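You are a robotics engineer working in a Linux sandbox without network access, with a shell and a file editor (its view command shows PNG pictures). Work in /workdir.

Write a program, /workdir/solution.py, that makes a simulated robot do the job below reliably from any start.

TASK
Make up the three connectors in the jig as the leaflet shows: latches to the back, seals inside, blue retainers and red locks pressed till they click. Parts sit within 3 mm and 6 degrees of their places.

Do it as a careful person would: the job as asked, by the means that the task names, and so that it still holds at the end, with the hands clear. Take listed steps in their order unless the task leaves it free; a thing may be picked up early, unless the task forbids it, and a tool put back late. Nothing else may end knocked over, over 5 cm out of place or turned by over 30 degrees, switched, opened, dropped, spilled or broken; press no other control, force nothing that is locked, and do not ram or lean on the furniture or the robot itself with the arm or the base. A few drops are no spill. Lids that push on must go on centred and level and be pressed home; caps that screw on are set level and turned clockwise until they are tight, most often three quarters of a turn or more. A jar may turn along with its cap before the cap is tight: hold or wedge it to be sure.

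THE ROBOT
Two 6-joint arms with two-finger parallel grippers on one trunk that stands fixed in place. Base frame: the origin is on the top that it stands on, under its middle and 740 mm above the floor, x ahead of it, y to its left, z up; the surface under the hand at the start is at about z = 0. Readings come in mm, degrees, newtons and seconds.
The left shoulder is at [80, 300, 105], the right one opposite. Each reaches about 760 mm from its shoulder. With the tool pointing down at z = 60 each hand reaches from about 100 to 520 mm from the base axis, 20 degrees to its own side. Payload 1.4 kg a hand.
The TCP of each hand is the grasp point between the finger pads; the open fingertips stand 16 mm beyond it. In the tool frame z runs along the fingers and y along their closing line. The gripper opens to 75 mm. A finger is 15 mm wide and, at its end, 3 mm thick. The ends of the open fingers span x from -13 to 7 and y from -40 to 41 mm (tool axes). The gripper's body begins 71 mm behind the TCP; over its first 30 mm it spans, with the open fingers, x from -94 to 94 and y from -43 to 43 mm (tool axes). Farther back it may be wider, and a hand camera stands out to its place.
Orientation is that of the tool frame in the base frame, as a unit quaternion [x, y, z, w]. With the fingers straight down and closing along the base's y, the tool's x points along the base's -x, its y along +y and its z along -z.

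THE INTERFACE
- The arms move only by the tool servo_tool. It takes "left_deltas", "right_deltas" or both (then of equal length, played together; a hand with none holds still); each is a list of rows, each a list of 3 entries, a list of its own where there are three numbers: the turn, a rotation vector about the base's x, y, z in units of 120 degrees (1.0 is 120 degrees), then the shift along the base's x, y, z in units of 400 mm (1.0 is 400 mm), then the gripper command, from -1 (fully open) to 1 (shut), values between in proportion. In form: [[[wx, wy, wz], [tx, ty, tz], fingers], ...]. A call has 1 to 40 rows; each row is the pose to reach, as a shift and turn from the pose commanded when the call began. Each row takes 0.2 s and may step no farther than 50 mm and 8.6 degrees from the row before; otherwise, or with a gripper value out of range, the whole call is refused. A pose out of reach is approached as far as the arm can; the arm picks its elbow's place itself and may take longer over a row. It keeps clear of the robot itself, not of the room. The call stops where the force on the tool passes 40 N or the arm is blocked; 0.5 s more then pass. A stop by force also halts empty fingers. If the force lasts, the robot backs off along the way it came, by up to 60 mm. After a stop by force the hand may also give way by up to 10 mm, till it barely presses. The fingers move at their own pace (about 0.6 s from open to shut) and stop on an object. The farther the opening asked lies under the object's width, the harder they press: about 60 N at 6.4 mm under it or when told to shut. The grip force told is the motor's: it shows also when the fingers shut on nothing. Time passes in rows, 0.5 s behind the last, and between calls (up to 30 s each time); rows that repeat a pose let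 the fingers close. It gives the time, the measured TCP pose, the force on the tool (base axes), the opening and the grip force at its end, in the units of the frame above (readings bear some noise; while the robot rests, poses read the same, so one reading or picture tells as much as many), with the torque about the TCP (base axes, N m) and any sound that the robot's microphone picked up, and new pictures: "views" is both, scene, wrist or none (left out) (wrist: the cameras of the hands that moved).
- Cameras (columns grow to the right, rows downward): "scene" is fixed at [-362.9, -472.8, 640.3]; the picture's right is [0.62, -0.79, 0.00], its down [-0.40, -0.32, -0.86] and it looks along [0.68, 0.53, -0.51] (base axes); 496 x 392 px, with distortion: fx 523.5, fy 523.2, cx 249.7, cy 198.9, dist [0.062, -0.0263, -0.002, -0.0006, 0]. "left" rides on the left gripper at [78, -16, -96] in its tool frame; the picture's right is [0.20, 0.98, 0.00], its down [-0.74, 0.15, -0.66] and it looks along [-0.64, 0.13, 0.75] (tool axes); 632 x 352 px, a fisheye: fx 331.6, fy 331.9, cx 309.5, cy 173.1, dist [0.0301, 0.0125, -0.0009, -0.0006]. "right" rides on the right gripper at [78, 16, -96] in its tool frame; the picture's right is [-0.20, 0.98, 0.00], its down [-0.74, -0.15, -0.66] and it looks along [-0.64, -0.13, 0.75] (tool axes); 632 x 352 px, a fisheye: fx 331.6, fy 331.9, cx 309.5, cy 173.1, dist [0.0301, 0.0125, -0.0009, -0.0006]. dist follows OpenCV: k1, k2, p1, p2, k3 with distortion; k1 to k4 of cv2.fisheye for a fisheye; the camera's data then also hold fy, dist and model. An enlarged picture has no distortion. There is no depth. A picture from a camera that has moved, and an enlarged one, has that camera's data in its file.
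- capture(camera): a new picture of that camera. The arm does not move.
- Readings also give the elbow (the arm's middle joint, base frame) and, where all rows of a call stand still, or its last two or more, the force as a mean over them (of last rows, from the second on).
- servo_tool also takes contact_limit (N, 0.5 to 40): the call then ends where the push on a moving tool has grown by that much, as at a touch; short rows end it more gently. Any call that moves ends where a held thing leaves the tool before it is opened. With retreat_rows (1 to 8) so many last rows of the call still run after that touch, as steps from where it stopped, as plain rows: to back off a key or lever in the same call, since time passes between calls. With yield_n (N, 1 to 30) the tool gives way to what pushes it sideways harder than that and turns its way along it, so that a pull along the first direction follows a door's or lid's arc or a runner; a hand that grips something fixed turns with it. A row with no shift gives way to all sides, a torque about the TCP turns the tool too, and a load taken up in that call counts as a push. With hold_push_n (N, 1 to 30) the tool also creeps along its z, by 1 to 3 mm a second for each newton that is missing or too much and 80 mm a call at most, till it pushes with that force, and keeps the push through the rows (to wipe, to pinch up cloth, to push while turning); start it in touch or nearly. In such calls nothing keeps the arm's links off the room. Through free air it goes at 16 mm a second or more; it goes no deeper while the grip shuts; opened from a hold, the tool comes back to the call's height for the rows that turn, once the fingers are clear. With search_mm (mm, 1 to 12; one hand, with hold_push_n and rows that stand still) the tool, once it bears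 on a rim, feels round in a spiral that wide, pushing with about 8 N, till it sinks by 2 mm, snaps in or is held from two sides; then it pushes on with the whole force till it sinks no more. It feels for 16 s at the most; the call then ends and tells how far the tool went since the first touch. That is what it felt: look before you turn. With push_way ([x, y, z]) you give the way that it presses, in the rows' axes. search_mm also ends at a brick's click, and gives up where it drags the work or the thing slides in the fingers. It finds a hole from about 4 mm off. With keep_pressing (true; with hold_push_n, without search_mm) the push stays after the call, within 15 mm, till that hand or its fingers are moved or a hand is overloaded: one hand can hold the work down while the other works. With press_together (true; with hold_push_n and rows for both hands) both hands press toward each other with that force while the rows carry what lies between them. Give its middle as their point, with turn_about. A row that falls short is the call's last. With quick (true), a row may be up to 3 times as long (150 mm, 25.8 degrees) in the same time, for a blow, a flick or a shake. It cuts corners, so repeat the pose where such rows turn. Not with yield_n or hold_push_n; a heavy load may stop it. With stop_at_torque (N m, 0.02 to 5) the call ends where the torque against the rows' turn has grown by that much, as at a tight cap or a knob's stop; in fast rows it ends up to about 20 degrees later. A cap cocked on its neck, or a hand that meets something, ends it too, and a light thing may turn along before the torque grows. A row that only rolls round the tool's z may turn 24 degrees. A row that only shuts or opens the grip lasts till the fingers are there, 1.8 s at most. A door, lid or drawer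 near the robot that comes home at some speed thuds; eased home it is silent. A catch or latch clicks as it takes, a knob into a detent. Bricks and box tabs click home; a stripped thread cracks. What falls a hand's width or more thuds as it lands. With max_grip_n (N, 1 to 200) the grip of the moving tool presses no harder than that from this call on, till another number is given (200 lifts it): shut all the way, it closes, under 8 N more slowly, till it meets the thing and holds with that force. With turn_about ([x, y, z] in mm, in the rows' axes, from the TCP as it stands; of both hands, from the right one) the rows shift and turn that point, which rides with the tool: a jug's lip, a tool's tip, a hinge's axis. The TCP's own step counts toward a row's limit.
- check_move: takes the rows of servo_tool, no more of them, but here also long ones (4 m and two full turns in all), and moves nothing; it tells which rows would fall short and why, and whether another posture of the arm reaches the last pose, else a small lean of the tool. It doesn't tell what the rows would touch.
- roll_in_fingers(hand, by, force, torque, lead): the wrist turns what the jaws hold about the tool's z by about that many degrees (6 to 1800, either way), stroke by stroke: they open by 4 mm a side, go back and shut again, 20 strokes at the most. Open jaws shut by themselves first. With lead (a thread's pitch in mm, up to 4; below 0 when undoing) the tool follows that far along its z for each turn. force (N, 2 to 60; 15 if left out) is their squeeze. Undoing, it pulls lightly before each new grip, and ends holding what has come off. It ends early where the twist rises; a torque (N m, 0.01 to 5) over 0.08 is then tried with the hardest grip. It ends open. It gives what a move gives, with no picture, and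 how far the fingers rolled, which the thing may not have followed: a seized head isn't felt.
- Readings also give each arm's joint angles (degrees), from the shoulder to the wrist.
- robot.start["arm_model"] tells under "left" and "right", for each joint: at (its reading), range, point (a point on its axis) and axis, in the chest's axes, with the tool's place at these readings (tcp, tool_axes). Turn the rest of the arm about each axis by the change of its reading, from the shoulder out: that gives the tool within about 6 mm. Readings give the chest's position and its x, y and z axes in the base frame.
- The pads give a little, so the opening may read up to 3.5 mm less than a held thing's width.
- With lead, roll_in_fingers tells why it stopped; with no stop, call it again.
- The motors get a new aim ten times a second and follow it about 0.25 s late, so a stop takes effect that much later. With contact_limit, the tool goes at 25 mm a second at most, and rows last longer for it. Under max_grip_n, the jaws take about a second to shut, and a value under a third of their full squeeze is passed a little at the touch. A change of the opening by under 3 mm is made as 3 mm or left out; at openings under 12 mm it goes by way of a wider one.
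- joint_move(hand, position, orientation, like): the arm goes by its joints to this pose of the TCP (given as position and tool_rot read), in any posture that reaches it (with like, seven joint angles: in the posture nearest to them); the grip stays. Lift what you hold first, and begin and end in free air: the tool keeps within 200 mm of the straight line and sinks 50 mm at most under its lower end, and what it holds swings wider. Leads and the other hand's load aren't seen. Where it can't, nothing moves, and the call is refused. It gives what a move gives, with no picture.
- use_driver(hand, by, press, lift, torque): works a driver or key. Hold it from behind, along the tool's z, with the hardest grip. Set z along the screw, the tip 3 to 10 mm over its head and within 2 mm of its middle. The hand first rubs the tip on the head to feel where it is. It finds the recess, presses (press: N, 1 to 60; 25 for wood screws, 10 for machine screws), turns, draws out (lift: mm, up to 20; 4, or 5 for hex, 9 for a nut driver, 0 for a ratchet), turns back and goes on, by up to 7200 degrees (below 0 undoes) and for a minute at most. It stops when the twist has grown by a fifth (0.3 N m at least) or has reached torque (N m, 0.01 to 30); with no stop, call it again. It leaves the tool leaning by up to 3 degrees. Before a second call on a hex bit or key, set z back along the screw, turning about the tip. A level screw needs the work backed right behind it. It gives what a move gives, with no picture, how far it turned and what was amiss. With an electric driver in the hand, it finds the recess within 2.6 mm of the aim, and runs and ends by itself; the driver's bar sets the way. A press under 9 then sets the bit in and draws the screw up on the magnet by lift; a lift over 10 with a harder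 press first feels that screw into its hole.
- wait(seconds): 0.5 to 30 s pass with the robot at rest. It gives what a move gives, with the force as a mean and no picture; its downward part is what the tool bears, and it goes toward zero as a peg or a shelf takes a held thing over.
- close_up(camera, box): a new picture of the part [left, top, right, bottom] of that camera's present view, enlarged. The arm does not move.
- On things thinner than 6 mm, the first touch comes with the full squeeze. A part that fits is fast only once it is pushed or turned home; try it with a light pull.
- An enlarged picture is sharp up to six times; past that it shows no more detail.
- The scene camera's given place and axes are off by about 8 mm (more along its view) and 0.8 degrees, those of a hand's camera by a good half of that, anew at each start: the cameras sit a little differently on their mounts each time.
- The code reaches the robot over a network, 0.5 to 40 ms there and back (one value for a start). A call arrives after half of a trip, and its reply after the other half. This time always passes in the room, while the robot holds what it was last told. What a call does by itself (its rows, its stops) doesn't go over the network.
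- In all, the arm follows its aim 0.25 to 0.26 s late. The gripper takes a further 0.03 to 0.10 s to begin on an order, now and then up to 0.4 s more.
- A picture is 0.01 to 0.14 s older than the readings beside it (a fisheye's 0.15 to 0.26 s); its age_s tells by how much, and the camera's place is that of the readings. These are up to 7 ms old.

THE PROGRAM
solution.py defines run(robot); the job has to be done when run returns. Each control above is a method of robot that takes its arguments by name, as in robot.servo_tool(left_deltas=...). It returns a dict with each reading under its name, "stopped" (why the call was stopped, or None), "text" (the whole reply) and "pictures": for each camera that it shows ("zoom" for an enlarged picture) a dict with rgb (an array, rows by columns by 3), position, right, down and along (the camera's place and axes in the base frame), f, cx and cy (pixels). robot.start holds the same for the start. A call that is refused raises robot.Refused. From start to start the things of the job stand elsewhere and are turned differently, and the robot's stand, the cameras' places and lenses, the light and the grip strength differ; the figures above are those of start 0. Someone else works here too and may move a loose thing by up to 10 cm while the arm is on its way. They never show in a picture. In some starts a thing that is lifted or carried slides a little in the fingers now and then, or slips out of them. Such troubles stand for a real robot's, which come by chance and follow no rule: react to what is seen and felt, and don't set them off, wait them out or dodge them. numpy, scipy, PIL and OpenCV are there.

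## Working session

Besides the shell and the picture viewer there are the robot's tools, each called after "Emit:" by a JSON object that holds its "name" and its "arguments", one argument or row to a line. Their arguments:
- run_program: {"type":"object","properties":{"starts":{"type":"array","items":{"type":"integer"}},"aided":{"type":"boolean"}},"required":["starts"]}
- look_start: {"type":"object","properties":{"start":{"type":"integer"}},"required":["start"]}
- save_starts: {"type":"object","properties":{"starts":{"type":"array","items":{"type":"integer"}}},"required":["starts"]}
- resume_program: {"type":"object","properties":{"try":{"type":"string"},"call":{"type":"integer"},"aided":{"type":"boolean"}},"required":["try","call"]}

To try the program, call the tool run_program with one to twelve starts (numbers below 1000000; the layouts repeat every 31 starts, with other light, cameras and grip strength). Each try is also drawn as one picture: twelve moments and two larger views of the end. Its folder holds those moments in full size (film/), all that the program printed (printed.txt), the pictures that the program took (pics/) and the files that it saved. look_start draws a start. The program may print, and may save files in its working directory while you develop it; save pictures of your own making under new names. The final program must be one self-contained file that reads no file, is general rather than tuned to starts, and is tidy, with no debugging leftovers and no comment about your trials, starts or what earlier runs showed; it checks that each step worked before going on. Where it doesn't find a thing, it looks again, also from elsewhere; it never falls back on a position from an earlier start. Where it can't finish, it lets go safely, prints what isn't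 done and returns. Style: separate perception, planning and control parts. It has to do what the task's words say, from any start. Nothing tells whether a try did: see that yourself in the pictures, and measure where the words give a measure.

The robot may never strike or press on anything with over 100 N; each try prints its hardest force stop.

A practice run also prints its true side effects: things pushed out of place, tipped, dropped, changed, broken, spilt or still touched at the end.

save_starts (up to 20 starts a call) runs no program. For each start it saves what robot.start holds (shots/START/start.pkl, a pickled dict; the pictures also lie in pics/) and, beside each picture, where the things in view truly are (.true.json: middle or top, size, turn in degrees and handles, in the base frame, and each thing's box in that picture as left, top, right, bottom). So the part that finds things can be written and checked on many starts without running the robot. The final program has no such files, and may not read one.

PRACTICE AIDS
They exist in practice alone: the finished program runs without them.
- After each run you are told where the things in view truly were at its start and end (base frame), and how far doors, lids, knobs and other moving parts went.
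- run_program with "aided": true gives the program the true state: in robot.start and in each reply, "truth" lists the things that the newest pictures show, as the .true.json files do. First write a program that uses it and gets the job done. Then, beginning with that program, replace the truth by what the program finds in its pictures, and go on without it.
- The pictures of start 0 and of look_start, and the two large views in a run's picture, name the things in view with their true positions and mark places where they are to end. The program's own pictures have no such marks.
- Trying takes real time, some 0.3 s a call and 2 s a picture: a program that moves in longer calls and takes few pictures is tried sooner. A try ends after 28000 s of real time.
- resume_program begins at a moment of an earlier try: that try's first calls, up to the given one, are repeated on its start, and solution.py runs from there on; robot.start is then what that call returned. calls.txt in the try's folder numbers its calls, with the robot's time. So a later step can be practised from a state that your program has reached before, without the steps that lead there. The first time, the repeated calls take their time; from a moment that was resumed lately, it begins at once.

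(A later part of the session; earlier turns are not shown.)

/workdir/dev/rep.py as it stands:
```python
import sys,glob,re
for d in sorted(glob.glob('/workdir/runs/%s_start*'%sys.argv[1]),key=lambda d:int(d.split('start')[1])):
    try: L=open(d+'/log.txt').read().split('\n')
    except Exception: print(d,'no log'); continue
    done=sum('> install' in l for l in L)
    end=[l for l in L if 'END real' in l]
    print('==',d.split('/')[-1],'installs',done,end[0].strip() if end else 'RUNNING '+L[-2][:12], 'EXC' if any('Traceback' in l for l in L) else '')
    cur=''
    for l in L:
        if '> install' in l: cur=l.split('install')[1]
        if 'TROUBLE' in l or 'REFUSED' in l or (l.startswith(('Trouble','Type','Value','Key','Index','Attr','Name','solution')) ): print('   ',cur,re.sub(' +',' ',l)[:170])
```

```bash
cd /workdir; sed -n 260,520p dev/p5_plan.py; cat dev/d_log.py; cat dev/show.sh dev/rs.sh dev/d_res.py dev/st.py
```

```text
            for tilt in (28, 20):
                add(rot @ turn(Y, tilt), LOCK_HEAD, (-1.5, 0, 13.2), 28 - tilt)
        elif closing[0] and up[2] or kind == "housing":
            point[2] = {"housing": 22.0, "seal": 5.2, "retainer": PLUG + 1.5, "lock": LOCK_HEAD[2] - 3}[kind]
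            add(rot, point, (0.5, 0, 16), cost)
    return found


def tipped_attitudes(part, frame, grasp):
    """The attitudes, toward a better face, in which a part may be let go from a slanting grasp."""
    slant, needed = grasp.frame[:3, 0] @ upward(frame), tumbles_needed(part[0], upward(frame))
    if not needed or abs(slant) < 0.3:
        return []
    turned = [levelled(frame[:3, :3]) @ turn(grasp.frame[:3, 1], -np.sign(slant) * angle)
              for angle in ((90, 82) if part[0] == "housing" else (90, 75, 62))]
    up = upward(turned[0])
    return turned if (up[1] != 0 if part[0] == "lock" else tumbles_needed(part[0], up) < needed) else []


def twins(part):
    """The turns of a part that make no difference to it."""
    return [np.eye(4)] if part[0] == "housing" else [np.eye(4), pose(rot=turn(Z, 180))]


class Access:
    """Judges poses of one hand.

    permits tells whether the robot would take the arm through some postures; failures are poses that went wrong.
    """

    def __init__(self, model, obstacles, permits, failures):
        self.model, self.obstacles, self.permits, self.failures = model, obstacles, permits, failures

    def discomfort(self, hand, opening, lift=LIFT, tolerance=0.0):
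        """How awkward it is to come straight down to a pose of the hand; infinite where that can't be done."""
        joints, cost = None, 0.0
        for height, least in ((0, 0.5), (lift / 3, 1.0), (lift, 3.0)):
            joints = self.model.solve(nudged(hand, height * Z), joints, margin=2.5 - tolerance)
            if joints is None:
                return np.inf
            balls = self.model.balls(joints, opening)
            gap = self.obstacles.clearance(balls, table=False)
            if gap < least - tolerance or (balls[:, 2] - balls[:, 3] * np.where(balls[:, 3] > 3, 1.2, -1)).min() < -2 * tolerance:
                return np.inf
            cost = max(cost, 8 * max(0, 3 - gap) + 1.5 * max(0, 12 - self.model.freedom(joints)))
        inward = (self.model.base - hand[:3, 3]) * (1, 1, 0)
        if near_body(hand[:3, 3], [self.model.base]) and not tolerance:
            way = [self.model.solve(nudged(hand, height * Z + 3 * unit(inward)), joints, 0) for height in (lift, lift / 2, -2)]
            if any(joints is None for joints in way) or not self.permits(way, opening):
                return np.inf
        cost += 45 * sum(max(map(length, difference(hand, failure))) < 15 for failure in self.failures)
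        return cost + 0.1 * max(0, length(inward) - 350) + 0.1 * max(0, 210 - length(inward))

    def blindness(self, hand, points):
        """The share of some points that things hide from the camera, at a pose of the hand."""
        rays = unit(apply(hand, self.model.camera_on_hand[:3, 3]) - points)
        along = points[:, None] + rays[:, None] * np.arange(6, 90, 6)[:, None]
        return float((self.obstacles.distances(along.reshape(-1, 3)).min(axis=0).reshape(len(points), -1) < 0).any(axis=1).mean())


def near_body(point, bases):
    return length(point[:2]) < 190 or min(length((point - base)[:2]) for base in bases) < 215


def cheapest(plans):
    """Of plans that each begin with their cost: the rest of the best one, or None."""
    plans = [plan for plan in plans if np.isfinite(plan[0])]
    return min(plans, key=lambda plan: plan[0])[1:] if plans else None


class FetchPlanner:
    """Chooses the arm and the grasp for a part, and where to set it down first if it can't go straight in."""
    MOVE = 150      # what one more move of the part is reckoned to cost

    def __init__(self, scene, part, accesses):
        self.scene, self.part, self.accesses, self.known = scene, part, accesses, {}
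        self.frame, self.seat, self.shape = scene.parts[part], scene.seat(part), shape_of(part)
        self.fitters = [name for name in accesses
                        if any(np.isfinite(self.at_seat(name, grasp)) for grasp in grasps(part, self.seat, True))]

    def at(self, name, place, grasp):
        """The cost of a grasp on the part at a place."""
        access, hand = self.accesses[name], place @ grasp.frame
        key = name, grasp.opening, tuple(hand.round(1).ravel())
            self.known[key] = access.discomfort(hand, grasp.opening)
            if place is self.frame and np.isfinite(self.known[key]):
                self.known[key] += 60 * access.blindness(hand, apply(place, self.shape.points)) ** 2

    def at_seat(self, name, grasp):
        upright = grasps(self.part, self.seat, True)[0] if self.part[0] == "lock" else grasp
        return min(self.at(name, nudged(self.seat, 12 * Z) @ twin, upright) for twin in twins(self.part))

    def ways_in(self, place):
        """The ways (cost, arm, grasp) to take the part from a place straight to its seat."""
        for name, grasp in product(self.fitters, grasps(self.part, place, True)):
            if np.isfinite(self.at_seat(name, grasp)):
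                yield self.at_seat(name, grasp) + grasp.cost + self.at(name, place, grasp), name, grasp

    def prospect(self, place):
        """What it will cost to get the part in once it lies at a place."""
        needed, choices = tumbles_needed(self.part[0], upward(place)), grasps(self.part, place, False)
        if needed:
            choices = [grasp for grasp in choices if tipped_attitudes(self.part, place, grasp)]
        direct = min((way[0] for way in self.ways_in(place)), default=np.inf)
        if np.isfinite(direct):
            return min(direct, self.MOVE - 1)
        handy = any(np.isfinite(self.at(name, place, grasp))
                    for name, grasp in product(self.accesses if needed else self.fitters, choices))
        return self.MOVE * (2 * needed + (1 if handy else 2))

    def lifts(self):
        """The best ways (cost, arm, grasp, attitudes to let go in) to lift the part where it lies."""
        lifts, up, plain = [], upward(self.frame), grasps(self.part, self.frame, False)
        lopsided = [grasp.lopsided(share * (WIDEST - grasp.opening) / 2) for grasp in plain for share in (0.5, -0.5, 1, -1)]
        for choices in (plain, lopsided):
            for name, grasp in product(self.accesses, choices) if not lifts else ():
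                tipped = tipped_attitudes(self.part, self.frame, grasp)
                bonus = 4 * self.MOVE + 100 * abs(grasp.frame[:3, 0] @ up) if tipped else 0
                cost = self.at(name, self.frame, grasp) + grasp.cost
                lifts += [(cost - bonus, name, grasp, tipped or [levelled(self.frame[:3, :3])])] if np.isfinite(cost) else []
        return sorted(lifts, key=lambda lift: lift[0])[:6]

    def detour(self, spot, lifter):
        def stretch(name):
            return max(0, length((spot - self.accesses[name].model.base)[:2]) - 350)
        return (30 + 0.03 * (length(spot - self.frame[:3, 3]) + length(spot - self.seat[:3, 3]))
                + 0.2 * (stretch(lifter) + min(map(stretch, self.fitters))))

    def plan(self):
        """The arm, the grasp and the place to set the part down (None: in its seat); None if there is no way."""
        def least():
            return min((plan[0] for plan in plans), default=np.inf)

        plans = [(*way, None) for way in self.ways_in(self.frame)]
        lifts = self.lifts() if self.fitters and least() > 30 else []
        if not lifts:
            return cheapest(plans)
        now = np.inf if np.isfinite(least()) else self.prospect(self.frame)
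        spots = sorted(free_spots(self.scene, self.accesses[lifts[0][1]]), key=lambda spot: self.detour(spot, lifts[0][1]))
        for tried, spot in enumerate(spots[:30]):
            detour = self.detour(spot, lifts[0][1])
            if least() < detour + lifts[0][0] + 20 or tried > 11 and np.isfinite(least()):
                break
            for (cost, name, grasp, attitudes), yaw in product(lifts, range(0, 360, 30)):
                for shortfall, rot in enumerate(attitudes):
                    place = clear_of_table(resting(self.shape, turn(Z, yaw) @ rot, spot), grasp.frame)
                    total = cost + detour + 5 * shortfall
                    total += self.at(name, place, grasp.closed) if total < least() else 0
                    if total < least():
                        prospect = self.prospect(resting(self.shape, levelled(place[:3, :3]), spot))
                        plans += [(total + 2 * prospect, name, grasp, place)] if prospect < now else []
        return cheapest(plans)


def plan_fetch(scene, part, accesses):
    return FetchPlanner(scene, part, accesses).plan()


def touch_pose(part, frame, rot, side):
    """The pose of the hand, turned so, that rests on top of a part, and the point that touches.

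    It touches with the shut fingers (side 0), or with the wide open finger on one side of its y (1 or -1).
    """
    shape, up = shape_of(part), upward(frame)
    top = CORES[part[0]] + up * ((shape.points - CORES[part[0]]) @ up).max()
    tip = np.array([1.5 + np.clip(-40 * rot[2, 0], -5.5, 5.5), side * (WIDEST / 2 + 1.2), 16])
    return pose(apply(frame, top) - rot @ tip, rot), tip


def plan_drag(scene, part, accesses):
    """Choose the arm, the turn of its hand, the side that touches and the shift by which a fingertip draws a part into the open."""
    shape, frame, shifts = shape_of(part), scene.parts[part], []
    index, share = shape.samples(3.0)
    points = apply(frame, shape.a[index] + (shape.b - shape.a)[index] * share[:, None]) + 2.5 * Z
    obstacles = scene.obstacles((), part)
    for way in (turn(Z, angle) @ X for angle in range(0, 360, 15)):
        gaps = [obstacles.distances(points + way * distance).min() for distance in range(0, 65, 4)]
        for count in (6, 11, 16):
            end = points.mean(axis=0) + way * 4 * count
            nearest = min(length((end - base)[:2]) for base in scene.bases)
            cramped = max(0, 190 - length(end[:2])) + max(0, 215 - nearest) + max(0, nearest - 380)
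            scraping = max(0, min(gaps[0], 2) - min(gaps[:count + 1]))
            shifts.append((20 * scraping + 3 * max(0, 14 - gaps[count]) + 0.5 * cramped + 0.4 * count, way * 4 * count))
    shifts, touches, plans = sorted(shifts, key=lambda shift: shift[0])[:8], [], []
    for (name, access), yaw, tilt, (roll, side) in product(accesses.items(), range(0, 360, 20), (0, 20, -20, 35, -35),
                                                           ((0, 0), (20, 0), (-20, 0), (0, 1), (0, -1))):
        hand = touch_pose(part, frame, turn(Z, yaw) @ DOWN @ turn(Y, tilt) @ turn(X, roll), side)[0]
        cost = access.discomfort(hand, WIDEST * abs(side), tolerance=1e-6) + 0.5 * np.hypot(tilt, roll) + 10 * abs(side)
        touches += [(cost, name, hand, side)] if np.isfinite(cost) else []
    for cost, name, hand, side in sorted(touches, key=lambda touch: touch[0])[:150]:
        access, opening = accesses[name], WIDEST * abs(side)
        if len(plans) < 24 and np.isfinite(access.discomfort(hand, opening)):
            cost += 40 * access.blindness(hand, apply(frame, shape.points))
            for drawback, shift in shifts:
                way = max(access.discomfort(nudged(hand, share * shift), opening, tolerance=1e-6) for share in (0.3, 0.6, 1))
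                plans += [(cost + drawback + way, name, hand[:3, :3], side, shift)] if np.isfinite(way) else []
    return cheapest(plans)


def free_spots(scene, access):
    return [spot for spot in scene.spots
            if access.obstacles.distances(spot[None] + 10 * Z).min() > 45 and not near_body(spot, scene.bases)]


def clear_of_table(place, hand_on_part):
    """A held part's pose, raised as far as the fingertips need."""
    return nudged(place, max(0, 1.5 - apply(place @ hand_on_part, TIP_CORNERS)[:, 2].min()) * Z)


def lock_angle(held):
    """By how much a held lock's tongue points away from the fingers' line, toward the camera."""
    return float(np.degrees(np.arctan2(-held[0, 2], -held[2, 2])))


def swung(held, angle):
    """A lock's pose in the hand once it is swung to an angle. Its head creeps between the pads meanwhile."""
    change = angle - lock_angle(held)
    return nudged(held, 0.07 * change * X, change * Y, apply(held, LOCK_HEAD))


def swing_pose(edge, held, tilt, gap=0.0):
    """The hand's pose, tilted so, that has a held lock's tongue at an edge, whose y points away from the plate."""
    rot = turn(X, tilt) @ turn(Z, 90) @ DOWN
    return edge @ pose(np.array([0, gap + 1.75, -7.5]) - rot @ held[:3, 3], rot)


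def plan_swing(scene, part, held, access, opening):
    """Choose where on the edge of the jig's plate a lock is swung, and the hand's tilt at the outset."""
    angle, plans = lock_angle(held), []
    loose = [apply(frame, shape_of(other).middle) for other, frame in scene.parts.items() if other not in scene.seated | {part}]
    for x, (y, yaw) in product(np.linspace(-105, 115, 12), ((PLATE_BACK, 0), (PLATE_FRONT, 180))):
        edge = scene.jig @ pose((x, y, 0), turn(Z, yaw))
        crowding = sum(max(0, 50 - length(middle - apply(edge, 12 * Y))) for middle in loose)
        cost = crowding + 0.02 * abs(x - NESTS[part[1]]) + access.discomfort(swing_pose(edge, swung(held, 0), 0, -2), opening, 25)
        for tilt in {float(np.clip(angle - lean, 0, 25)) for lean in (37, 50, 90)} if np.isfinite(cost) else ():
            outset = access.discomfort(swing_pose(edge, held, tilt, 4), opening, 25)
            plans.append((cost + outset - 0.4 * tilt, edge, tilt))
    return cheapest(plans)


def plan_parking(scene, part, held, hand, access, opening):
    """A free place on the table for a held part, on the face that is nearest to being down."""
    shape, rot, plans = shape_of(part), levelled((hand @ held)[:3, :3]), []
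    for spot in sorted(free_spots(scene, access), key=lambda spot: length(spot - hand[:3, 3])):
        for yaw in range(-180, 180, 30) if len(plans) < 40 else ():
            place = clear_of_table(resting(shape, turn(Z, yaw) @ rot, spot), inverse(held))
            cost = access.discomfort(place @ inverse(held), opening + 12) + 0.05 * (length(spot - hand[:3, 3]) + abs(yaw))
            plans += [(cost, place)] if np.isfinite(cost) else []
    return cheapest(plans)


# ---- dev harness
import time, pickle, traceback, os, functools
np.set_printoptions(precision=2, suppress=True, linewidth=220)
_LOG=open('log.txt','w'); _S=dict(n=0,t=0,depth=0,ov=0,truth={},pics=0)
os.makedirs('ov',exist_ok=True)
def log(*a):
    print('%4d %6.1f'%(_S['n'],_S['t']),' '*_S['depth'],*a,file=_LOG); _LOG.flush()
def _fmt(x):
    if isinstance(x,np.ndarray) and x.shape==(4,4):
        r=x[:3,:3]; return '<%s yaw%.1f z%s>'%(x[:3,3].round(1),heading(r[:,0]),r[:,2])
    if isinstance(x,Fit): return 'Fit(%.2f/%.0f %s)'%(x.score,x.support,_fmt(x.frame))
    if isinstance(x,(tuple,list)): return '('+', '.join(_fmt(y) for y in x[:6])+')'
    if isinstance(x,(float,np.floating)): return '%.2f'%x
    if isinstance(x,(str,int,np.ndarray,np.integer,bool)) or x is None: return str(x)
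    if isinstance(x,Arm): return x.name
    return type(x).__name__
class Proxy:
    def __init__(s,r): s.r=r; s.start=r.start; s.Refused=r.Refused
    def __getattr__(s,name):
        f=getattr(s.r,name)
        def g(**k):
            try: r=f(**k)
            except s.r.Refused as e:
                _S['n']+=1; log('REFUSED',name,e); raise
            _S['n']+=1; _S['t']=r.get('time_s',_S['t']); _S['last']=r
            if r.get('pictures'): _S['pics']+=1
            for t in r.get('truth',[]) or []: _S['truth'][t['name']]=t
            extra=[l for l in r['text'].split('\n') if l and 'allow a turn' not in l and not l.startswith(('left_','right_','time_s','chest','Picture','picture','hardest press','stops so'))]
            if name in('servo_tool','joint_move') and (extra or r['stopped']): log('  !',name,r['stopped'],extra,[k for k in r if not k.startswith(('left_','right_','time_s','chest')) and 'allow a turn' not in k and k not in('text','stopped','pictures','truth')])
            return r
        return g
def _wrap(cls,name,after=None):
    f=getattr(cls,name)
    @functools.wraps(f)
    def g(self,*a,**k):
        if cls is Arm:
            r=f(self,*a,**k); after(self,name,*a); return r
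        if name in('in_hand','sight_seat','find_receiver','locate'):
            r=f(self,*a,**k)
            if name in('in_hand','locate'): log('<',name,_fmt(r),_truth(a[1]),'hand z',a[0].hand[:3,2])
            return r
        log('>',name,*[_fmt(x) for x in a if not isinstance(x,(View,Grasp))]); _S['depth']+=1
        try: r=f(self,*a,**k)
        finally: _S['depth']-=1
        if r is not None and name not in('swing',): log('<',name,_fmt(r))
        if after: after(self,*a)
        return r
    setattr(cls,name,g)
_TN={'housing':'connector housing','seal':'wire seal','retainer':'retainer','lock':'latch lock'}
def _truth(part):
    t=_S['truth'].get(SIZES[part[1]]+' '+_TN[part[0]]); return None if t is None else (t['centre'],t.get('yaw'),t.get('tilt'))
def _tr(self,arm,part,*a): log('   truth',_truth(part),_truth(('housing',part[1])) if part[0]!='housing' else '')
def _name(shape):
    return next((k+str(i) for k,v in dict(SHAPES,capped=CAPPED).items() for i,s in enumerate(v) if s is shape),'jig')
def _ov(view,fit,tag):
    im=view.rgb[:,:,::-1].astype(np.uint8).copy(); o=Outline(view,fit.shape,fit.frame,9.0)
    for p,r in zip(o.pixels,o.rim): cv2.circle(im,tuple(np.round(p*8).astype(int)),9,(255,0,255) if r else (0,255,255),-1,cv2.LINE_AA,3)
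    _S['ov']+=1; cv2.putText(im,'%d c%d %s %s %.2f'%(_S['ov'],_S['n'],tag,_name(fit.shape),fit.score),(3,22),0,0.7,(0,255,255),2)
    cv2.imwrite('ov/%03d.jpg'%_S['ov'],im,[cv2.IMWRITE_JPEG_QUALITY,80]); log('  ov%d'%_S['ov'],tag,_name(fit.shape),_fmt(fit))
def _wrapf(name):
    f=globals()[name]
    def g(view,*a,**k):
        r=f(view,*a,**k); _ov(view,r,name); return r
    globals()[name]=g
for _n in ('track','identify'): _wrapf(_n)
for _n in [n for n in vars(Job) if callable(getattr(Job,n)) and n not in('__init__','note')]: _wrap(Job,_n,_tr if _n in('gap_to_seat','pick','locate') else None)
for _n in ('prepare','calibrate','survey','find_fingers'): _wrap(Bench,_n)
def _armstate(self,name,hand=None,*a):
    r=self.reply; n=self.name
    log('  =',name,*( [x.round(2) for x in difference(self.hand,hand)] if isinstance(hand,np.ndarray) else []),'F',r.get(n+'_mean force',r[n+'_ft_force']),'w',self.opening,r[n+'_finger_force'])
for _n in ('settle','push','slide','descend','set_fingers','lift'): _wrap(Arm,_n,_armstate)
Job.note=lambda self,*a: log('#',*[_fmt(x) if not isinstance(x,Exception) else str(x) for x in a])
def _snapshot(job):
    b=job.bench; st=dict(n=_S['n'],scene={k:v for k,v in vars(b.scene).items()},arms={n:{k:v for k,v in vars(a).items() if k not in('robot','reply','lens','model','chain')} for n,a in b.arms.items()},
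        models={n:{k:v for k,v in vars(a.model).items() if k!='chain'} for n,a in b.arms.items()},start=_S['start'])
    pickle.dump(st,open('state_%d.pkl'%_S['n'],'wb')); log('STATE',_S['n'])
_install=Job.install
def _inst(self,part):
    _snapshot(self); return _install(self,part)
Job.install=_inst
_run=run
if 'RESUME' in globals():
    def _run(robot):
        st=pickle.load(open(RESUME[0],'rb')); now=robot.start; robot.start=_S['start']=st['start']; _S['n']=st['n']
        bench=Bench(robot); vars(bench.scene).update(st['scene'])
        for n,a in bench.arms.items():
            vars(a).update(st['arms'][n]); vars(a.model).update(st['models'][n])
        job=Job(bench)
        if 'experiment' in globals(): return experiment(job)
        for part in [p for p in STEPS if p not in bench.scene.seated][:RESUME[1]]: job.install(part)
def run(robot):
    t=time.time(); c=time.process_time(); _S['start']=robot.start
    try: _run(Proxy(robot))
    except Exception: log(traceback.format_exc()); print(traceback.format_exc().strip().split('\n')[-1][:150])
    import resource; log('END real %.0f cpu %.0f pics %d rss %d'%(time.time()-t,time.process_time()-c,_S['pics'],resource.getrusage(0).ru_maxrss/1024))
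#!/bin/bash
# show.sh run start from to [width]
awk -v a=$3 -v b=$4 '$1+0>=a && $1+0<=b' /workdir/runs/$1_start$2/log.txt | grep -v "= push\|^ \+File" | sed 's/  */ /g' | cut -c1-${5:-170}
#!/bin/bash
# rs.sh run_folder call count
echo "RESUME=('/workdir/runs/$1/state_$2.pkl',$3)" > /workdir/dev/d_res.py; /workdir/dev/mk.sh d_res d_log
RESUME=('/workdir/runs/025_start5/state_218.pkl',1)
from lib import *
class FakeRobot:
    class Refused(Exception): pass
    def __init__(s,start): s.start=start
def load(f):
    st=pickle.load(open(f,'rb')); bench=Bench(FakeRobot(st['start'])); vars(bench.scene).update(st['scene'])
    for n,a in bench.arms.items():
        vars(a).update(st['arms'][n]); vars(a.model).update(st['models'][n]); a.permits=lambda *x:True
    return bench
```

```bash
cd /workdir; python dev/rep.py 028; dev/show.sh 028 18 215 300 200
```

```text
== 028_start5 installs 12 1140 1351.4  END real 1349 cpu 147 pics 229 rss 548 
     (lock, 2)  306 376.5 # TROUBLE there is less room at the large lock than it seemed
     (seal, 0)  491 648.3 # TROUBLE the small seal does not go into its seat
     (lock, 0)  853 1073.1 # TROUBLE the left arm was stopped: out of reach
     (lock, 0)  898 1096.7 # TROUBLE the left arm was stopped: out of reach
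     (lock, 0)  899 1097.5 # TROUBLE in recover the left arm was stopped: out of reach
     (lock, 0)  900 1098.2 # TROUBLE in recover the left arm was stopped: out of reach
     (lock, 0)  901 1099.0 # TROUBLE in recover the left arm was stopped: out of reach
== 028_start8 installs 12 937 1214.3  END real 1261 cpu 153 pics 218 rss 586 
     (lock, 1)  786 971.4 # TROUBLE the medium lock is not in its seat
     (lock, 0)  873 1115.3 # TROUBLE the small lock is no longer where it was
== 028_start11 installs 12 1141 1406.6  END real 1311 cpu 146 pics 233 rss 581 
     (seal, 1)  413 513.4 # TROUBLE there is less room at the medium seal than it seemed
     (seal, 1)  441 557.0 # TROUBLE the medium seal is no longer where it was
     (seal, 1)  481 599.3 # TROUBLE the medium seal is no longer where it was
     (seal, 1)  491 608.1 # TROUBLE there is less room at the medium seal than it seemed
     (seal, 1)  549 651.3 # TROUBLE the medium seal is no longer where it was
     (seal, 1)  560 662.1 # TROUBLE there is less room at the medium seal than it seemed
     (seal, 1)  612 708.9 # TROUBLE the medium seal is no longer where it was
     (lock, 0)  969 1150.5 # TROUBLE there is less room at the small lock than it seemed
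     (lock, 0)  981 1171.6 # TROUBLE the fingers did not close on the small lock
     (lock, 0)  987 1183.2 # TROUBLE the small lock is no longer where it was
     (lock, 0)  998 1195.3 # TROUBLE the small lock is no longer where it was
     (lock, 0) 1022 1222.4 # TROUBLE the small lock is no longer where it was
== 028_start14 installs 12 781 1036.3  END real 1078 cpu 75 pics 177 rss 612 
== 028_start16 installs 12 931 1062.8  END real 1135 cpu 89 pics 184 rss 549 
== 028_start18 installs 4 476  752.5  END real 874 cpu 200 pics 112 rss 637 
     (seal, 2)  286 350.4 # TROUBLE the large seal is not in its seat
     (seal, 2)  303 392.9 # TROUBLE the fingers did not close on the large seal
     (seal, 2)  314 411.6 # TROUBLE the fingers did not close on the large seal
     (seal, 2)  333 451.9 # TROUBLE the large seal is no longer where it was
     (seal, 2)  363 503.1 # TROUBLE the large seal is no longer where it was
     (seal, 2)  395 572.4 # TROUBLE there is less room at the large seal than it seemed
     (seal, 2)  410 598.6 # TROUBLE the fingers did not close on the large seal
     (seal, 2)  417 624.6 # TROUBLE the large seal is no longer where it was
     (seal, 2)  434 672.2 # TROUBLE the fingers did not close on the large seal
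     (seal, 2)  445 693.2 # TROUBLE the fingers did not close on the large seal
 233 263.1 < choose (left, Grasp, <[231.1 26.2 0. ] yaw31.3 z[ 0. -0. 1.]>)
 233 263.1 # plan (left, <[146.5 227.2 18.3] yaw-148.6 z[-0.16 -0.09 -0.98]>, 51.60, <[231.1 26.2 0. ] yaw31.3 z[ 0. -0. 1.]>) None
 233 263.1 > pick left (seal, 2)
 233 263.1 > come_over left (seal, 2) <[146.5 227.2 18.3] yaw-148.6 z[-0.16 -0.09 -0.98]> 51.60
 234 267.8 = set_fingers F [-1.41, 0.79, -2.44] w 51.2 0.1
 237 271.9 ov54 track seal2 Fit(0.97/145 <[141.5 235.8 1.4] yaw31.4 z[0.02 0.01 1. ]>)
 237 271.9 < locate <[141.5 235.8 1.4] yaw31.4 z[0.02 0.01 1. ]> ([144.0, 235.0, 5.0], 32.0, 0) hand z [-0.16 -0.09 -0.98]
 237 271.9 < come_over <[141.5 235.8 1.4] yaw31.4 z[0.02 0.01 1. ]>
 238 274.6 = settle [-0.08 -0.16 -0.46] [-0.16 -0. -0.03] F [0.5, 1.6, 2.5] w 51.2 0.0
 239 276.1 = descend [-0.05 -0.33 0.67] [-0.05 0.03 0.07] F [-0.1, 0.2, 1.8] w 51.2 0.1
 240 276.1 ov55 track seal2 Fit(0.98/172 <[142.2 236.1 1.2] yaw31.4 z[0.02 0.01 1. ]>)
 240 276.1 < locate <[142.2 236.1 1.2] yaw31.4 z[0.02 0.01 1. ]> ([144.0, 235.0, 5.0], 32.0, 0) hand z [-0.16 -0.1 -0.98]
 241 281.0 = set_fingers F [-0.82, 0.68, 1.86] w 14.3 12.0
 242 283.1 = lift F [0.2, 1.0, -3.0] w 14.3 12.3
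 243 283.1 ov56 track seal2 Fit(0.99/89 <[-6.3 0.2 17.9] yaw179.8 z[ 0.18 -0.01 -0.98]>)
 243 283.1 < in_hand <[-6.3 0.2 17.9] yaw179.8 z[ 0.18 -0.01 -0.98]> ([148.0, 227.0, 47.0], 32.0, 0) hand z [-0.18 -0.09 -0.98]
 243 283.1 < pick <[-6.3 0.2 17.9] yaw179.8 z[ 0.18 -0.01 -0.98]>
 243 283.1 truth ([148.0, 227.0, 47.0], 32.0, 0) ([282.0, 170.0, 31.0], -90.0, 0)
 243 283.1 > set_down left (seal, 2) <[-6.3 0.2 17.9] yaw179.8 z[ 0.18 -0.01 -0.98]> <[231.1 26.2 0. ] yaw31.3 z[ 0. -0. 1.]>
 243 283.1 > carry left (seal, 2) <[-6.3 0.2 17.9] yaw179.8 z[ 0.18 -0.01 -0.98]> (<[231.1 26.2 0. ] yaw31.3 z[ 0. -0. 1.]>) 42.00
 245 286.8 < carry 0
 246 286.8 ov57 track seal2 Fit(0.99/81 <[-6.2 0. 18.9] yaw179.9 z[ 0.18 0.01 -0.98]>)
 246 286.8 < in_hand <[-6.2 0. 18.9] yaw179.9 z[ 0.18 0.01 -0.98]> ([234.0, 29.0, 45.0], 32.0, 1) hand z [-0.15 -0.1 -0.98]
 247 289.1 = slide [-0.51 -1.02 2.78] [-0.66 0.14 0.2 ] F [1.5, 1.0, 3.0] w 14.3 11.5
 247 289.1 > let_go left
 248 290.6 = set_fingers F [-1.02, 1.94, 2.66] w 26.3 0.1
 249 292.6 = lift F [0.3, 1.1, -3.3] w 26.5 0.0
 249 292.6 > fetch (seal, 2)
 249 292.6 > survey ((seal, 2))
 249 292.6 > choose function (seal, 2)
 249 292.6 < choose (left, Grasp, None)
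 249 292.6 # plan (left, <[230.8 24.6 21.2] yaw121.3 z[ 0. -0. -1.]>, 53.30, None) None
 249 292.6 > pick left (seal, 2)
 249 292.6 > come_over left (seal, 2) <[230.8 24.6 21.2] yaw121.3 z[ 0. -0. -1.]> 53.30
 250 294.2 = set_fingers F [1.97, -0.62, -1.72] w 53.3 0.0
 253 298.8 ov58 track seal2 Fit(1.00/144 <[230.7 24.8 2.2] yaw31.3 z[0.01 0.01 1. ]>)
 253 298.8 < locate <[230.7 24.8 2.2] yaw31.3 z[0.01 0.01 1. ]> ([234.0, 27.0, 5.0], 32.0, 0) hand z [-0. 0. -1.]
 253 298.8 < come_over <[230.7 24.8 2.2] yaw31.3 z[0.01 0.01 1. ]>
 255 304.0 = settle [-0.03 0.91 -1.09] [0.26 0.14 0.01] F [0.4, 1.1, 1.8] w 53.3 0.0
 256 305.6 = descend [ 0.13 -0.29 0.05] [0.16 0.2 0.01] F [1.0, 0.1, 2.5] w 53.3 0.0
 257 305.6 ov59 track seal2 Fit(0.98/170 <[230.2 24.4 2.2] yaw31.3 z[0.01 0.02 1. ]>)
 257 305.6 < locate <[230.2 24.4 2.2] yaw31.3 z[0.01 0.02 1. ]> ([234.0, 27.0, 5.0], 32.0, 0) hand z [-0.02 -0.01 -1. ]
 258 309.0 = set_fingers F [0.72, -0.23, 1.02] w 38.0 11.9
 259 311.2 = lift F [1.3, 0.6, -2.7] w 38.0 11.7
 260 311.2 ov60 track seal2 Fit(1.00/80 <[-1.1 0.2 18.3] yaw90.5 z[ 0.01 0.01 -1. ]>)
 260 311.2 < in_hand <[-1.1 0.2 18.3] yaw90.5 z[ 0.01 0.01 -1. ]> ([234.0, 27.0, 44.0], 31.0, 1) hand z [-0.02 0.01 -1. ]
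 260 311.2 < pick <[-1.1 0.2 18.3] yaw90.5 z[ 0.01 0.01 -1. ]>
 260 311.2 truth ([234.0, 27.0, 44.0], 31.0, 1) ([282.0, 170.0, 31.0], -90.0, 0)
 260 311.2 > insert left (seal, 2) <[-1.1 0.2 18.3] yaw90.5 z[ 0.01 0.01 -1. ]>
 260 311.2 > carry left (seal, 2) <[-1.1 0.2 18.3] yaw90.5 z[ 0.01 0.01 -1. ]> (<[272.3 170.8 48.5] yaw-90.5 z[0. 0. 1.]>, <[272.3 170.8 48.5] yaw89.5 z[0. 0. 1.]>) 24
 262 315.2 < carry 1
 263 315.2 ov61 track seal2 Fit(1.00/72 <[-1.2 0.1 18.4] yaw90.7 z[ 0.01 0.01 -1. ]>)
 263 315.2 < in_hand <[-1.2 0.1 18.4] yaw90.7 z[ 0.01 0.01 -1. ]> ([270.0, 170.0, 77.0], 90.0, 1) hand z [-0.01 0.01 -1. ]
 263 315.2 ov62 track housing2 Fit(0.89/134 <[273.3 170.7 12.8] yaw-90.1 z[0. 0. 1.]>)
 266 322.9 = settle [ 0.11 -0.23 0.7 ] [ 0.03 -0.22 0.09] F [0.2, 1.1, 1.8] w 38.0 11.9
 267 322.9 ov63 track seal2 Fit(1.00/70 <[-1.2 0.1 18.5] yaw90.8 z[ 0.01 0.02 -1. ]>)
 267 322.9 < in_hand <[-1.2 0.1 18.5] yaw90.8 z[ 0.01 0.02 -1. ]> ([274.0, 171.0, 63.0], 91.0, 1) hand z [-0.01 0.01 -1. ]
 267 322.9 ov64 track housing2 Fit(0.94/138 <[273.3 169.4 12.8] yaw-90.5 z[0. 0. 1.]>)
 271 333.4 = settle [-0.41 0.49 -0.31] [-0.06 -0.04 0.03] F [0.4, 1.2, 1.7] w 38.0 12.4
 272 333.4 ov65 track seal2 Fit(1.00/71 <[-1.2 0.1 18.3] yaw90.9 z[ 0.01 0.02 -1. ]>)
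 272 333.4 < in_hand <[-1.2 0.1 18.3] yaw90.9 z[ 0.01 0.02 -1. ]> ([273.0, 170.0, 62.0], 91.0, 1) hand z [-0.01 0.01 -1. ]
 272 333.4 ov66 track housing2 Fit(0.94/130 <[273. 169.4 12.8] yaw-90.5 z[0. 0. 1.]>)
 273 335.2 = descend [ 0.33 -0.33 0.88] [ 0.15 -0.02 -0.09] F [-0.2, 0.5, 3.1] w 38.0 11.6
 275 337.5 > let_go left
 276 339.1 = set_fingers F [-0.78, 0.53, 0.95] w 49.9 0.2
 277 341.0 = lift F [0.9, 0.5, -2.7] w 49.9 0.2
 277 341.0 > make_fast left (seal, 2)
 277 341.0 > gap_to_seat left (seal, 2)
 277 341.0 > measure_gap left (seal, 2)
 278 341.0 ov67 track housing2 Fit(0.90/179 <[272.3 169.5 13.1] yaw-90.6 z[0. 0. 1.]>)
 278 341.0 # gap 0.56 118.20
 281 345.1 > measure_gap left (seal, 2)
 282 345.1 ov68 track housing2 Fit(0.90/236 <[273.8 170.1 13.3] yaw-90.3 z[0. 0. 1.]>)
 282 345.1 # gap 0.60 117.24
 285 350.4 > measure_gap left (seal, 2)
 286 350.4 ov69 track housing2 Fit(0.91/176 <[273.6 168.2 13.4] yaw-90.7 z[0. 0.01 1. ]>)
 286 350.4 # gap 0.62 96.28
 286 350.4 < gap_to_seat inf
 286 350.4 truth ([275.0, 170.0, 48.0], 90.0, 17) ([282.0, 170.0, 31.0], -90.0, 0)
 286 350.4 # TROUBLE the large seal is not in its seat
 286 350.4 > recover
 286 350.4 > clear_hand left
 287 352.5 = set_fingers F [-1.49, 3.06, -2.1] w 49.9 0.0
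 287 352.5 > fetch (seal, 2)
 289 352.5 ov70 identify seal0 Fit(1.00/12 <[316. 146. 0.1] yaw90.1 z[0. 0. 1.]>)
 289 352.5 ov71 identify seal0 Fit(0.45/58 <[276.2 179.8 41.1] yaw89.2 z[-0.01 -0. 1. ]>)
 289 352.5 ov72 identify seal0 Fit(1.00/0 <[305.3 179. 9.2] yaw48.8 z[ 1. -0. 0.]>)
 289 352.5 ov73 identify seal2 Fit(0.89/160 <[272.9 168.7 44.3] yaw-91.0 z[0.41 0.01 0.91]>)
 289 352.5 > survey ((seal, 2))
 289 352.5 > choose function (seal, 2)
 289 352.5 < choose (left, Grasp, <[231.1 26.2 0. ] yaw-91.1 z[0. 0. 1.]>)
 289 352.5 # plan (left, <[282.6 168.8 60.9] yaw178.8 z[-0.24 -0.01 -0.97]>, 53.30, <[231.1 26.2 0. ] yaw-91.1 z[0. 0. 1.]>) None
 289 352.5 > pick left (seal, 2)
 289 352.5 > come_over left (seal, 2) <[282.6 168.8 60.9] yaw178.8 z[-0.24 -0.01 -0.97]> 53.30
 290 372.4 = set_fingers F [-1.52, 2.63, -1.86] w 52.8 0.1
 293 375.3 ov74 track seal2 Fit(0.99/110 <[271.1 171.3 44. ] yaw-90.2 z[0.31 0.01 0.95]>)
 293 375.3 < locate <[271.1 171.3 44. ] yaw-90.2 z[0.31 0.01 0.95]> ([275.0, 170.0, 48.0], 90.0, 17) hand z [-0.24 -0.01 -0.97]
 293 375.3 < come_over <[271.1 171.3 44. ] yaw-90.2 z[0.31 0.01 0.95]>
 294 378.2 = settle [-0.71 0.45 -0.07] [-0.14 -0.04 -0.11] F [1.5, 0.7, 0.8] w 52.8 0.1
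 295 379.7 = descend [-0.21 -0.25 1.56] [-0.15 -0.15 -0.11] F [0.2, 0.3, 1.5] w 52.8 0.0
 296 379.7 ov75 track seal2 Fit(0.97/128 <[271.9 169.9 43.3] yaw-90.5 z[0.31 0. 0.95]>)
 296 379.7 < locate <[271.9 169.9 43.3] yaw-90.5 z[0.31 0. 0.95]> ([275.0, 170.0, 48.0], 90.0, 17) hand z [-0.14 -0.01 -0.99]
 297 381.8 = lift F [0.1, 0.3, -2.3] w 52.8 0.0
 299 386.7 = settle [ 0.12 0.6 -0.81] [ 0.42 -0.01 0.01] F [0.4, 0.8, 1.8] w 52.8 0.0
 300 388.2 = descend [ 1.12 -0.69 0. ] [ 0.31 -0.01 0.02] F [0.0, 1.2, 2.0] w 52.8 0.1
```

View /workdir/start0/pics/000_scene.png

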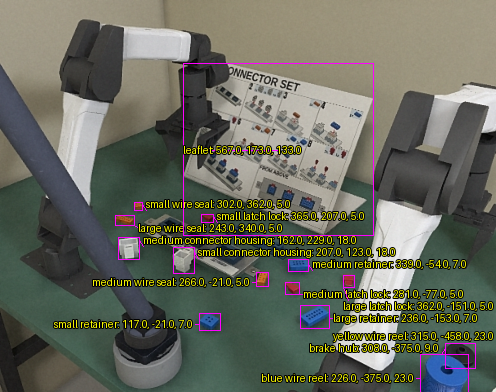

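```bash
cd /workdir; ls runs | tail -30; ls runs/028_start18; head -c 1500 runs/028_start18/calls.txt; sed -n 255,261p runs/028_start18/calls.txt | cut -c1-400
for r in runs/02[3-8]_start*; do echo $r; grep -h "> insert" $r/log.txt | sed 's/  */ /g' | awk '{print $6,$7,$8,$9,$10,$11}' | tr '\n' ';' | cut -c1-600; echo; done
```

```text
020_start0
020_start9
021_start0
021_start2
021_start3
021_start6
021_start7
021_start9
022_start0
023_start0
024_start10
024_start12
024_start15
024_start17
024_start3
024_start6
025_start1
025_start2
025_start3
025_start4
025_start5
025_start9
026_start5
027_start5
028_start11
028_start14
028_start16
028_start18
028_start5
028_start8
calls.txt
film
film.png
log.txt
ov
pics
printed.txt
solution.py
state_111.pkl
state_139.pkl
state_170.pkl
state_201.pkl
1 0.8 s joint_move
2 2.7 s servo_tool
3 4.7 s servo_tool
4 4.7 s close_up
5 5.6 s joint_move
6 7.6 s servo_tool
7 9.5 s servo_tool
8 9.5 s close_up
9 14.4 s servo_tool
10 14.5 s capture
11 16.2 s servo_tool
12 16.3 s capture
13 18.0 s servo_tool
14 18.1 s capture
15 19.8 s servo_tool
16 19.9 s capture
17 21.6 s servo_tool
18 21.6 s capture
19 23.4 s servo_tool
20 23.5 s capture
21 25.2 s servo_tool
22 25.3 s capture
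23 30.2 s check_move
24 30.2 s check_move
25 35.2 s servo_tool
26 36.4 s servo_tool
27 36.4 s capture
28 37.2 s close_up
29 37.8 s check_move
30 37.9 s check_move
31 42.8 s servo_tool
32 44.0 s servo_tool
33 44.0 s capture
34 44.8 s close_up
35 45.4 s check_move
36 45.5 s check_move
37 49.5 s servo_tool
38 49.5 s capture
39 50.1 s close_up
40 50.7 s check_move
41 50.8 s check_move
42 55.7 s servo_tool
43 58.3 s servo_tool
44 58.3 s close_up
45 58.8 s check_move
46 58.9 s check_move
47 63.8 s servo_tool
48 63.9 s close_up
49 64.5 s check_move
50 64.5 s check_move
51 67.3 s servo_tool
52 67.3 s check_move
53 68.1 s joint_move
54 68.2 s check_move
55 70.3 s servo_tool
56 70.3 s close_up
57 71.0 s check_move
58 71.1 s check_move
59 76.0 s servo_tool
60 77.0 s servo_tool
61 77.0 s close_up
62 77.6 s check_move
63 77.7 s check_move
64 81.7 s servo_tool
65 81.7 s close_up
66 82.2 s check_move
67 82.3 s check_move
68 85.2 s servo_tool
69 85.3 s close_up
70 86.5 s check_move
71 86.5 s check_move
72 89.5 s servo_tool
73 89.5 s capture
74 89.6 s close_up
75 91.0 s close_up
7255 304.0 s servo_tool
256 305.6 s servo_tool
257 305.6 s close_up
258 309.0 s servo_tool
259 311.2 s servo_tool
260 311.2 s close_up
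261 311.4 s check_move
runs/023_start0

runs/024_start10
(housing, 2) <[ 1.3 0.1 38.;(housing, 1) <[ 0.9 0.1 36.9];(housing, 0) <[ 0.4 7.4 36.9];(seal, 2) <[-0.2 0.1 19.9] yaw90.8;(retainer, 2) <[ 0.6 0.1 21.1];(lock, 2) <[-7.2 -0. 32.8] yaw90.2;(seal, 1) <[ 1.1 -0.1 21.;(seal, 0) <[ 1.9 -0.1 19.8];(retainer, 1) <[ 1.1 0. 21.7];(retainer, 0) <[-0.6 0.1 22.7] yaw90.3;(lock, 1) <[-4.4 -0. 35.2] yaw89.7;(lock, 0) <[-3.8 -0.1 34.6] yaw89.9;

runs/024_start12
(housing, 2) <[ 0.7 7. 37.1];(housing, 1) <[-0.3 0.1 36.7] yaw-90.1;(housing, 0) <[ 1.7 0. 37.6];(seal, 2) <[ 0.2 0.2 20.4];(retainer, 2) <[-0.7 0.1 22.9] yaw90.1;(lock, 2) <[-4.5 -0.1 35.3] yaw90.0;(seal, 1) <[-0.3 0.2 21.3] yaw90.1;(seal, 0) <[-1.4 0.2 18.6] yaw90.3;(retainer, 1) <[ 1. 0.1 23.;(retainer, 0) <[-1. 0.1 23.2] yaw90.0;(lock, 1) <[-4.8 -0.2 34.1] yaw89.5;(lock, 0) <[-6.9 0.1 36.1] yaw90.1;

runs/024_start15
(housing, 2) <[-0.5 0. 37.2] yaw-90.0;(housing, 1) <[ 1.1 -0. 36.3];(housing, 0) <[ 0. -6.7 38.;(seal, 2) <[ 1.1 -0.1 20.;(retainer, 2) <[ 0. 0.1 20.5];(lock, 2) <[-4.8 0.1 35. ];(seal, 1) <[-0.7 0.1 18.6] yaw90.3;(seal, 0) <[ 1.1 0. 19.1];(retainer, 1) <[-0.1 0.2 20.8] yaw90.2;(retainer, 0) <[ 2.4 0.1 22.;(lock, 1) <[-3.6 0. 35. ];(lock, 0) <[-7.9 0.2 33.8] yaw90.9;(lock, 0) <[-1.2 0.2 32. ];

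runs/024_start17
(housing, 2) <[ 0.2 -0. 38.5];(housing, 1) <[-0.3 -0.1 37.2] yaw-90.1;(housing, 0) <[-0.9 -0.1 35.2] yaw-89.8;(seal, 2) <[ 0.3 0.1 20.8];(retainer, 2) <[ 0.2 0.2 22.1];(lock, 2) <[-3.8 0. 35.9] yaw89.9;(seal, 1) <[-2.4 0.1 19.4] yaw89.9;(seal, 0) <[ 1. 0.1 20.4];(retainer, 1) <[-0.7 -0. 22.3] yaw89.8;(retainer, 0) <[-0. 0.2 23.1] yaw90.8;(lock, 1) <[-4.6 0.1 35.2] yaw90.1;(lock, 0) <[-3.7 0.1 35.6] yaw89.9;

runs/024_start3
(housing, 2) <[ 1.8 -7.1 39.5];(housing, 1) <[ 0.9 -0.1 37.3];(housing, 0) <[-0. 0.1 37.4] yaw-89.7;(seal, 2) <[-1.6 0.3 21.6] yaw91.2;(retainer, 2) <[ 1.4 0.3 21.;

runs/024_start6
(housing, 2) <[-0.5 0.4 37. ];(housing, 1) <[-2. -7. 33.8] yaw179.8;(housing, 0) <[-0.2 7. 37.3] yaw0.3;(seal, 2) <[-0.5 0.1 20.1] yaw-89.3;(retainer, 2) <[-0.2 0.1 22.1] yaw-90.1;(lock, 2) <[-3.7 0. 35.1] yaw89.8;(seal, 1) <[-3.3 -0. 19.3] yaw-91.0;(seal, 0) <[-0.4 0.2 19.7] yaw89.8;(retainer, 1) <[ 2.1 -0. 23.6];(retainer, 0) <[ 0. 0. 23.7];(lock, 1) <[-4.2 0.1 34.4] yaw90.1;(lock, 0) <[-4.5 0.1 34.9] yaw89.8;

runs/025_start1
(housing, 2) <[ 1.3 -7. 37.;(housing, 1) <[ 0.1 -0.1 38.7];(housing, 0) <[ 2. -0. 37.8];(seal, 2) <[-0.5 0.3 21.2] yaw90.6;(retainer, 2) <[ 0.1 0.2 20.8];(lock, 2) <[-4.9 -0. 34.9] yaw90.2;(seal, 1) <[-0.5 0.2 23.2] yaw90.5;(seal, 0) <[-0.4 0.2 17.7] yaw91.2;(seal, 0) <[-0.4 -0. 20.9] yaw90.2;(retainer, 1) <[-1.1 0.3 23. ];(retainer, 0) <[-0. 0.2 22.9] yaw90.2;(lock, 1) <[-7.5 0. 35.6] yaw90.5;(lock, 0) <[-8.8 0. 35.5] yaw90.2;

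runs/025_start2
(housing, 2) <[ 0.2 -6.8 36.2];(housing, 1) <[-0.5 -0.2 37.5] yaw-89.8;(housing, 0) <[ 1.8 -6.9 38.3];(seal, 2) <[-0.5 0.2 20.3] yaw90.9;(retainer, 2) <[ 0.7 0.3 22.5];(lock, 2) <[-5.6 0.1 34.2] yaw90.2;(seal, 1) <[ 0.9 0.2 22.1];(seal, 0) <[-0.5 0.2 19.7] yaw90.3;(retainer, 1) <[-0.2 0.3 24.2] yaw90.0;(retainer, 0) <[ 0.5 0.1 21.5];(lock, 1) <[-7.7 0.1 35.4] yaw90.3;(lock, 0) <[-5.1 0.2 35.6] yaw90.4;

runs/025_start3
(housing, 2) <[ 1.1 -7.1 37.1];(housing, 1) <[ 1.3 0.3 38.2];(housing, 0) <[-0.6 0.1 38.4] yaw-89.6;(seal, 2) <[-0.8 0.2 21. ];(retainer, 2) <[ 0.8 0.2 22.3];(lock, 2) <[-5.6 0.1 35.6] yaw90.2;(seal, 1) <[ 0.2 0.1 20.5];(seal, 0) <[-1.3 0.2 19.9] yaw90.4;(retainer, 1) <[ 0.1 0.2 22.;(retainer, 0) <[-1.3 0.3 20.9] yaw89.9;(lock, 1) <[-8.9 0.1 36.6] yaw89.9;(lock, 0) <[-4.9 0. 34.5] yaw-89.9;

runs/025_start4
(housing, 2) <[-0.8 0.2 36.7] yaw-89.7;(housing, 1) <[ 0.7 -6.9 37.1];(housing, 0) <[-1.3 -7. 36.9] yaw180.0;(seal, 2) <[-0.1 -0. 19. ];(retainer, 2) <[ 0.1 -0.2 22.9];(lock, 2) <[-7.2 0.1 33.9] yaw90.1;(seal, 1) <[ 0.2 -0.1 20.;(seal, 0) <[ 0.7 -0.1 20.3];(retainer, 1) <[-1.1 -0.1 22.1] yaw90.0;(retainer, 0) <[-0.1 -0.2 22.1] yaw-89.7;(lock, 1) <[-5.5 0.1 35.4] yaw90.1;(lock, 0) <[-7.5 0.1 34.1] yaw89.9;

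runs/025_start5
(housing, 2) <[ 0.1 0. 44.5];(housing, 1) <[ 1.6 0. 35.9];(housing, 0) <[ 0.6 0.1 37.9];

runs/025_start9
(housing, 2) <[-1.6 0.1 36.4] yaw-89.9;(housing, 1) <[ 1.2 0.1 36.3];(housing, 0) <[ 0.3 0.2 38.3];(seal, 2) <[ 0.3 0. 19.3];(retainer, 2) <[ 0.6 -0. 22.8];(lock, 2) <[-5.6 0. 34.7] yaw90.2;(seal, 1) <[-0.4 0.1 20.4] yaw90.5;(seal, 0) <[ 0.3 0.2 20.;(retainer, 1) <[-0. 0. 20.7] yaw-89.3;(retainer, 0) <[ 0.4 -0. 21.;(lock, 1) <[-6.6 0. 34. ];(lock, 0) <[-4.9 0. 35.1] yaw90.1;

runs/026_start5

runs/027_start5

runs/028_start11
(housing, 2) <[ 0.2 -0. 36.1];(housing, 1) <[ 0.5 -0. 38.;(housing, 0) <[-1.5 -7.1 37.4] yaw179.8;(seal, 2) <[ 1.7 -0. 20.7];(retainer, 2) <[ 2.3 0.1 22.5];(lock, 2) <[-5.1 0.1 34.3] yaw90.1;(seal, 1) <[-2.1 0.1 19. ];(seal, 0) <[-1.2 0.2 18.7] yaw90.1;(retainer, 1) <[-2.1 0.2 23.2] yaw89.9;(retainer, 0) <[ 2.8 0.1 22.7];(lock, 1) <[-6.6 -0. 34.2] yaw90.1;(lock, 0) <[-10.3 0.2 36.5] yaw89.9;

runs/028_start14
(housing, 2) <[ 0.1 0.4 37.7];(housing, 1) <[ 1.7 -6.9 36.8];(housing, 0) <[ 0.1 -6.9 37.1];(seal, 2) <[-0.4 0.1 20.4] yaw90.6;(retainer, 2) <[ 0.5 -0.1 21.7];(lock, 2) <[-6.5 0.1 34.1] yaw90.0;(seal, 1) <[ 1.7 0.1 20.4];(seal, 0) <[-0.1 0.2 19.6] yaw90.1;(retainer, 1) <[ 0.6 -0.2 23.2];(retainer, 0) <[ 0.2 -0. 22.6];(lock, 1) <[-7.7 -0. 34. ];(lock, 0) <[-6.1 -0. 34.7] yaw90.1;

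runs/028_start16
(housing, 2) <[ 0.9 0.3 38.5];(housing, 1) <[ 0.7 -6.7 36.5];(housing, 0) <[ 0.8 0.1 37.8];(seal, 2) <[ 0. 0.1 20.4];(retainer, 2) <[ 2. -0.2 23.6];(lock, 2) <[-5.4 -0.2 35. ];(seal, 1) <[-0.2 0.1 20.5] yaw-89.7;(seal, 0) <[ 1.8 0. 20.1];(retainer, 1) <[ 0.8 -0.3 23.6];(retainer, 0) <[ 1.5 -0.1 21.8];(lock, 1) <[-7.4 -0.1 32.7] yaw89.8;(lock, 0) <[-7. 0. 34.1] yaw90.0;

runs/028_start18
(housing, 2) <[ 0.6 0.3 35.3];(housing, 1) <[ 0.1 -0.1 36.6];(housing, 0) <[ 1.2 7. 38.5];(seal, 2) <[-1.1 0.2 18.3] yaw90.5;

runs/028_start5
(housing, 2) <[-1.3 0.4 37.2] yaw-89.9;(housing, 1) <[ 0.9 0.2 36.2];(housing, 0) <[ 1.2 0.1 36.8];(seal, 2) <[-0.9 0. 20.9] yaw90.7;(retainer, 2) <[-1. 0.4 23. ];(lock, 2) <[-6. 0.1 34.8] yaw90.0;(seal, 1) <[ 1.3 0.1 19.1];(seal, 0) <[ 0.5 0.2 18.9];(seal, 0) <[-1. 0.1 20.2] yaw90.0;(retainer, 1) <[ 1.7 0.3 22.2];(retainer, 0) <[-1.5 0.3 24. ];(lock, 1) <[-5.4 0.2 37.3] yaw89.9;(lock, 0) <[-4.5 0.2 35.5] yaw90.1;

runs/028_start8
(housing, 2) <[ 1.8 -6.8 38.;(housing, 1) <[ 1.8 0.1 37.6];(housing, 0) <[ 0.9 0.2 37.8];(seal, 2) <[ 0.8 0.1 19.5];(retainer, 2) <[-1.4 0. 24. ];(lock, 2) <[-5.6 -0. 34.3] yaw90.0;(seal, 1) <[-0.2 0.1 21.7] yaw91.5;(seal, 0) <[-0.1 0. 21.1] yaw90.6;(retainer, 1) <[ 1.4 -0.1 23.6];(retainer, 0) <[ 0. -0.1 21.7];(lock, 1) <[-10.3 0.7 37.7] yaw88.6;(lock, 1) <[-5.4 -0.1 35.1] yaw-89.8;(lock, 0) <[-5.9 0. 34.9] yaw90.1;
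```

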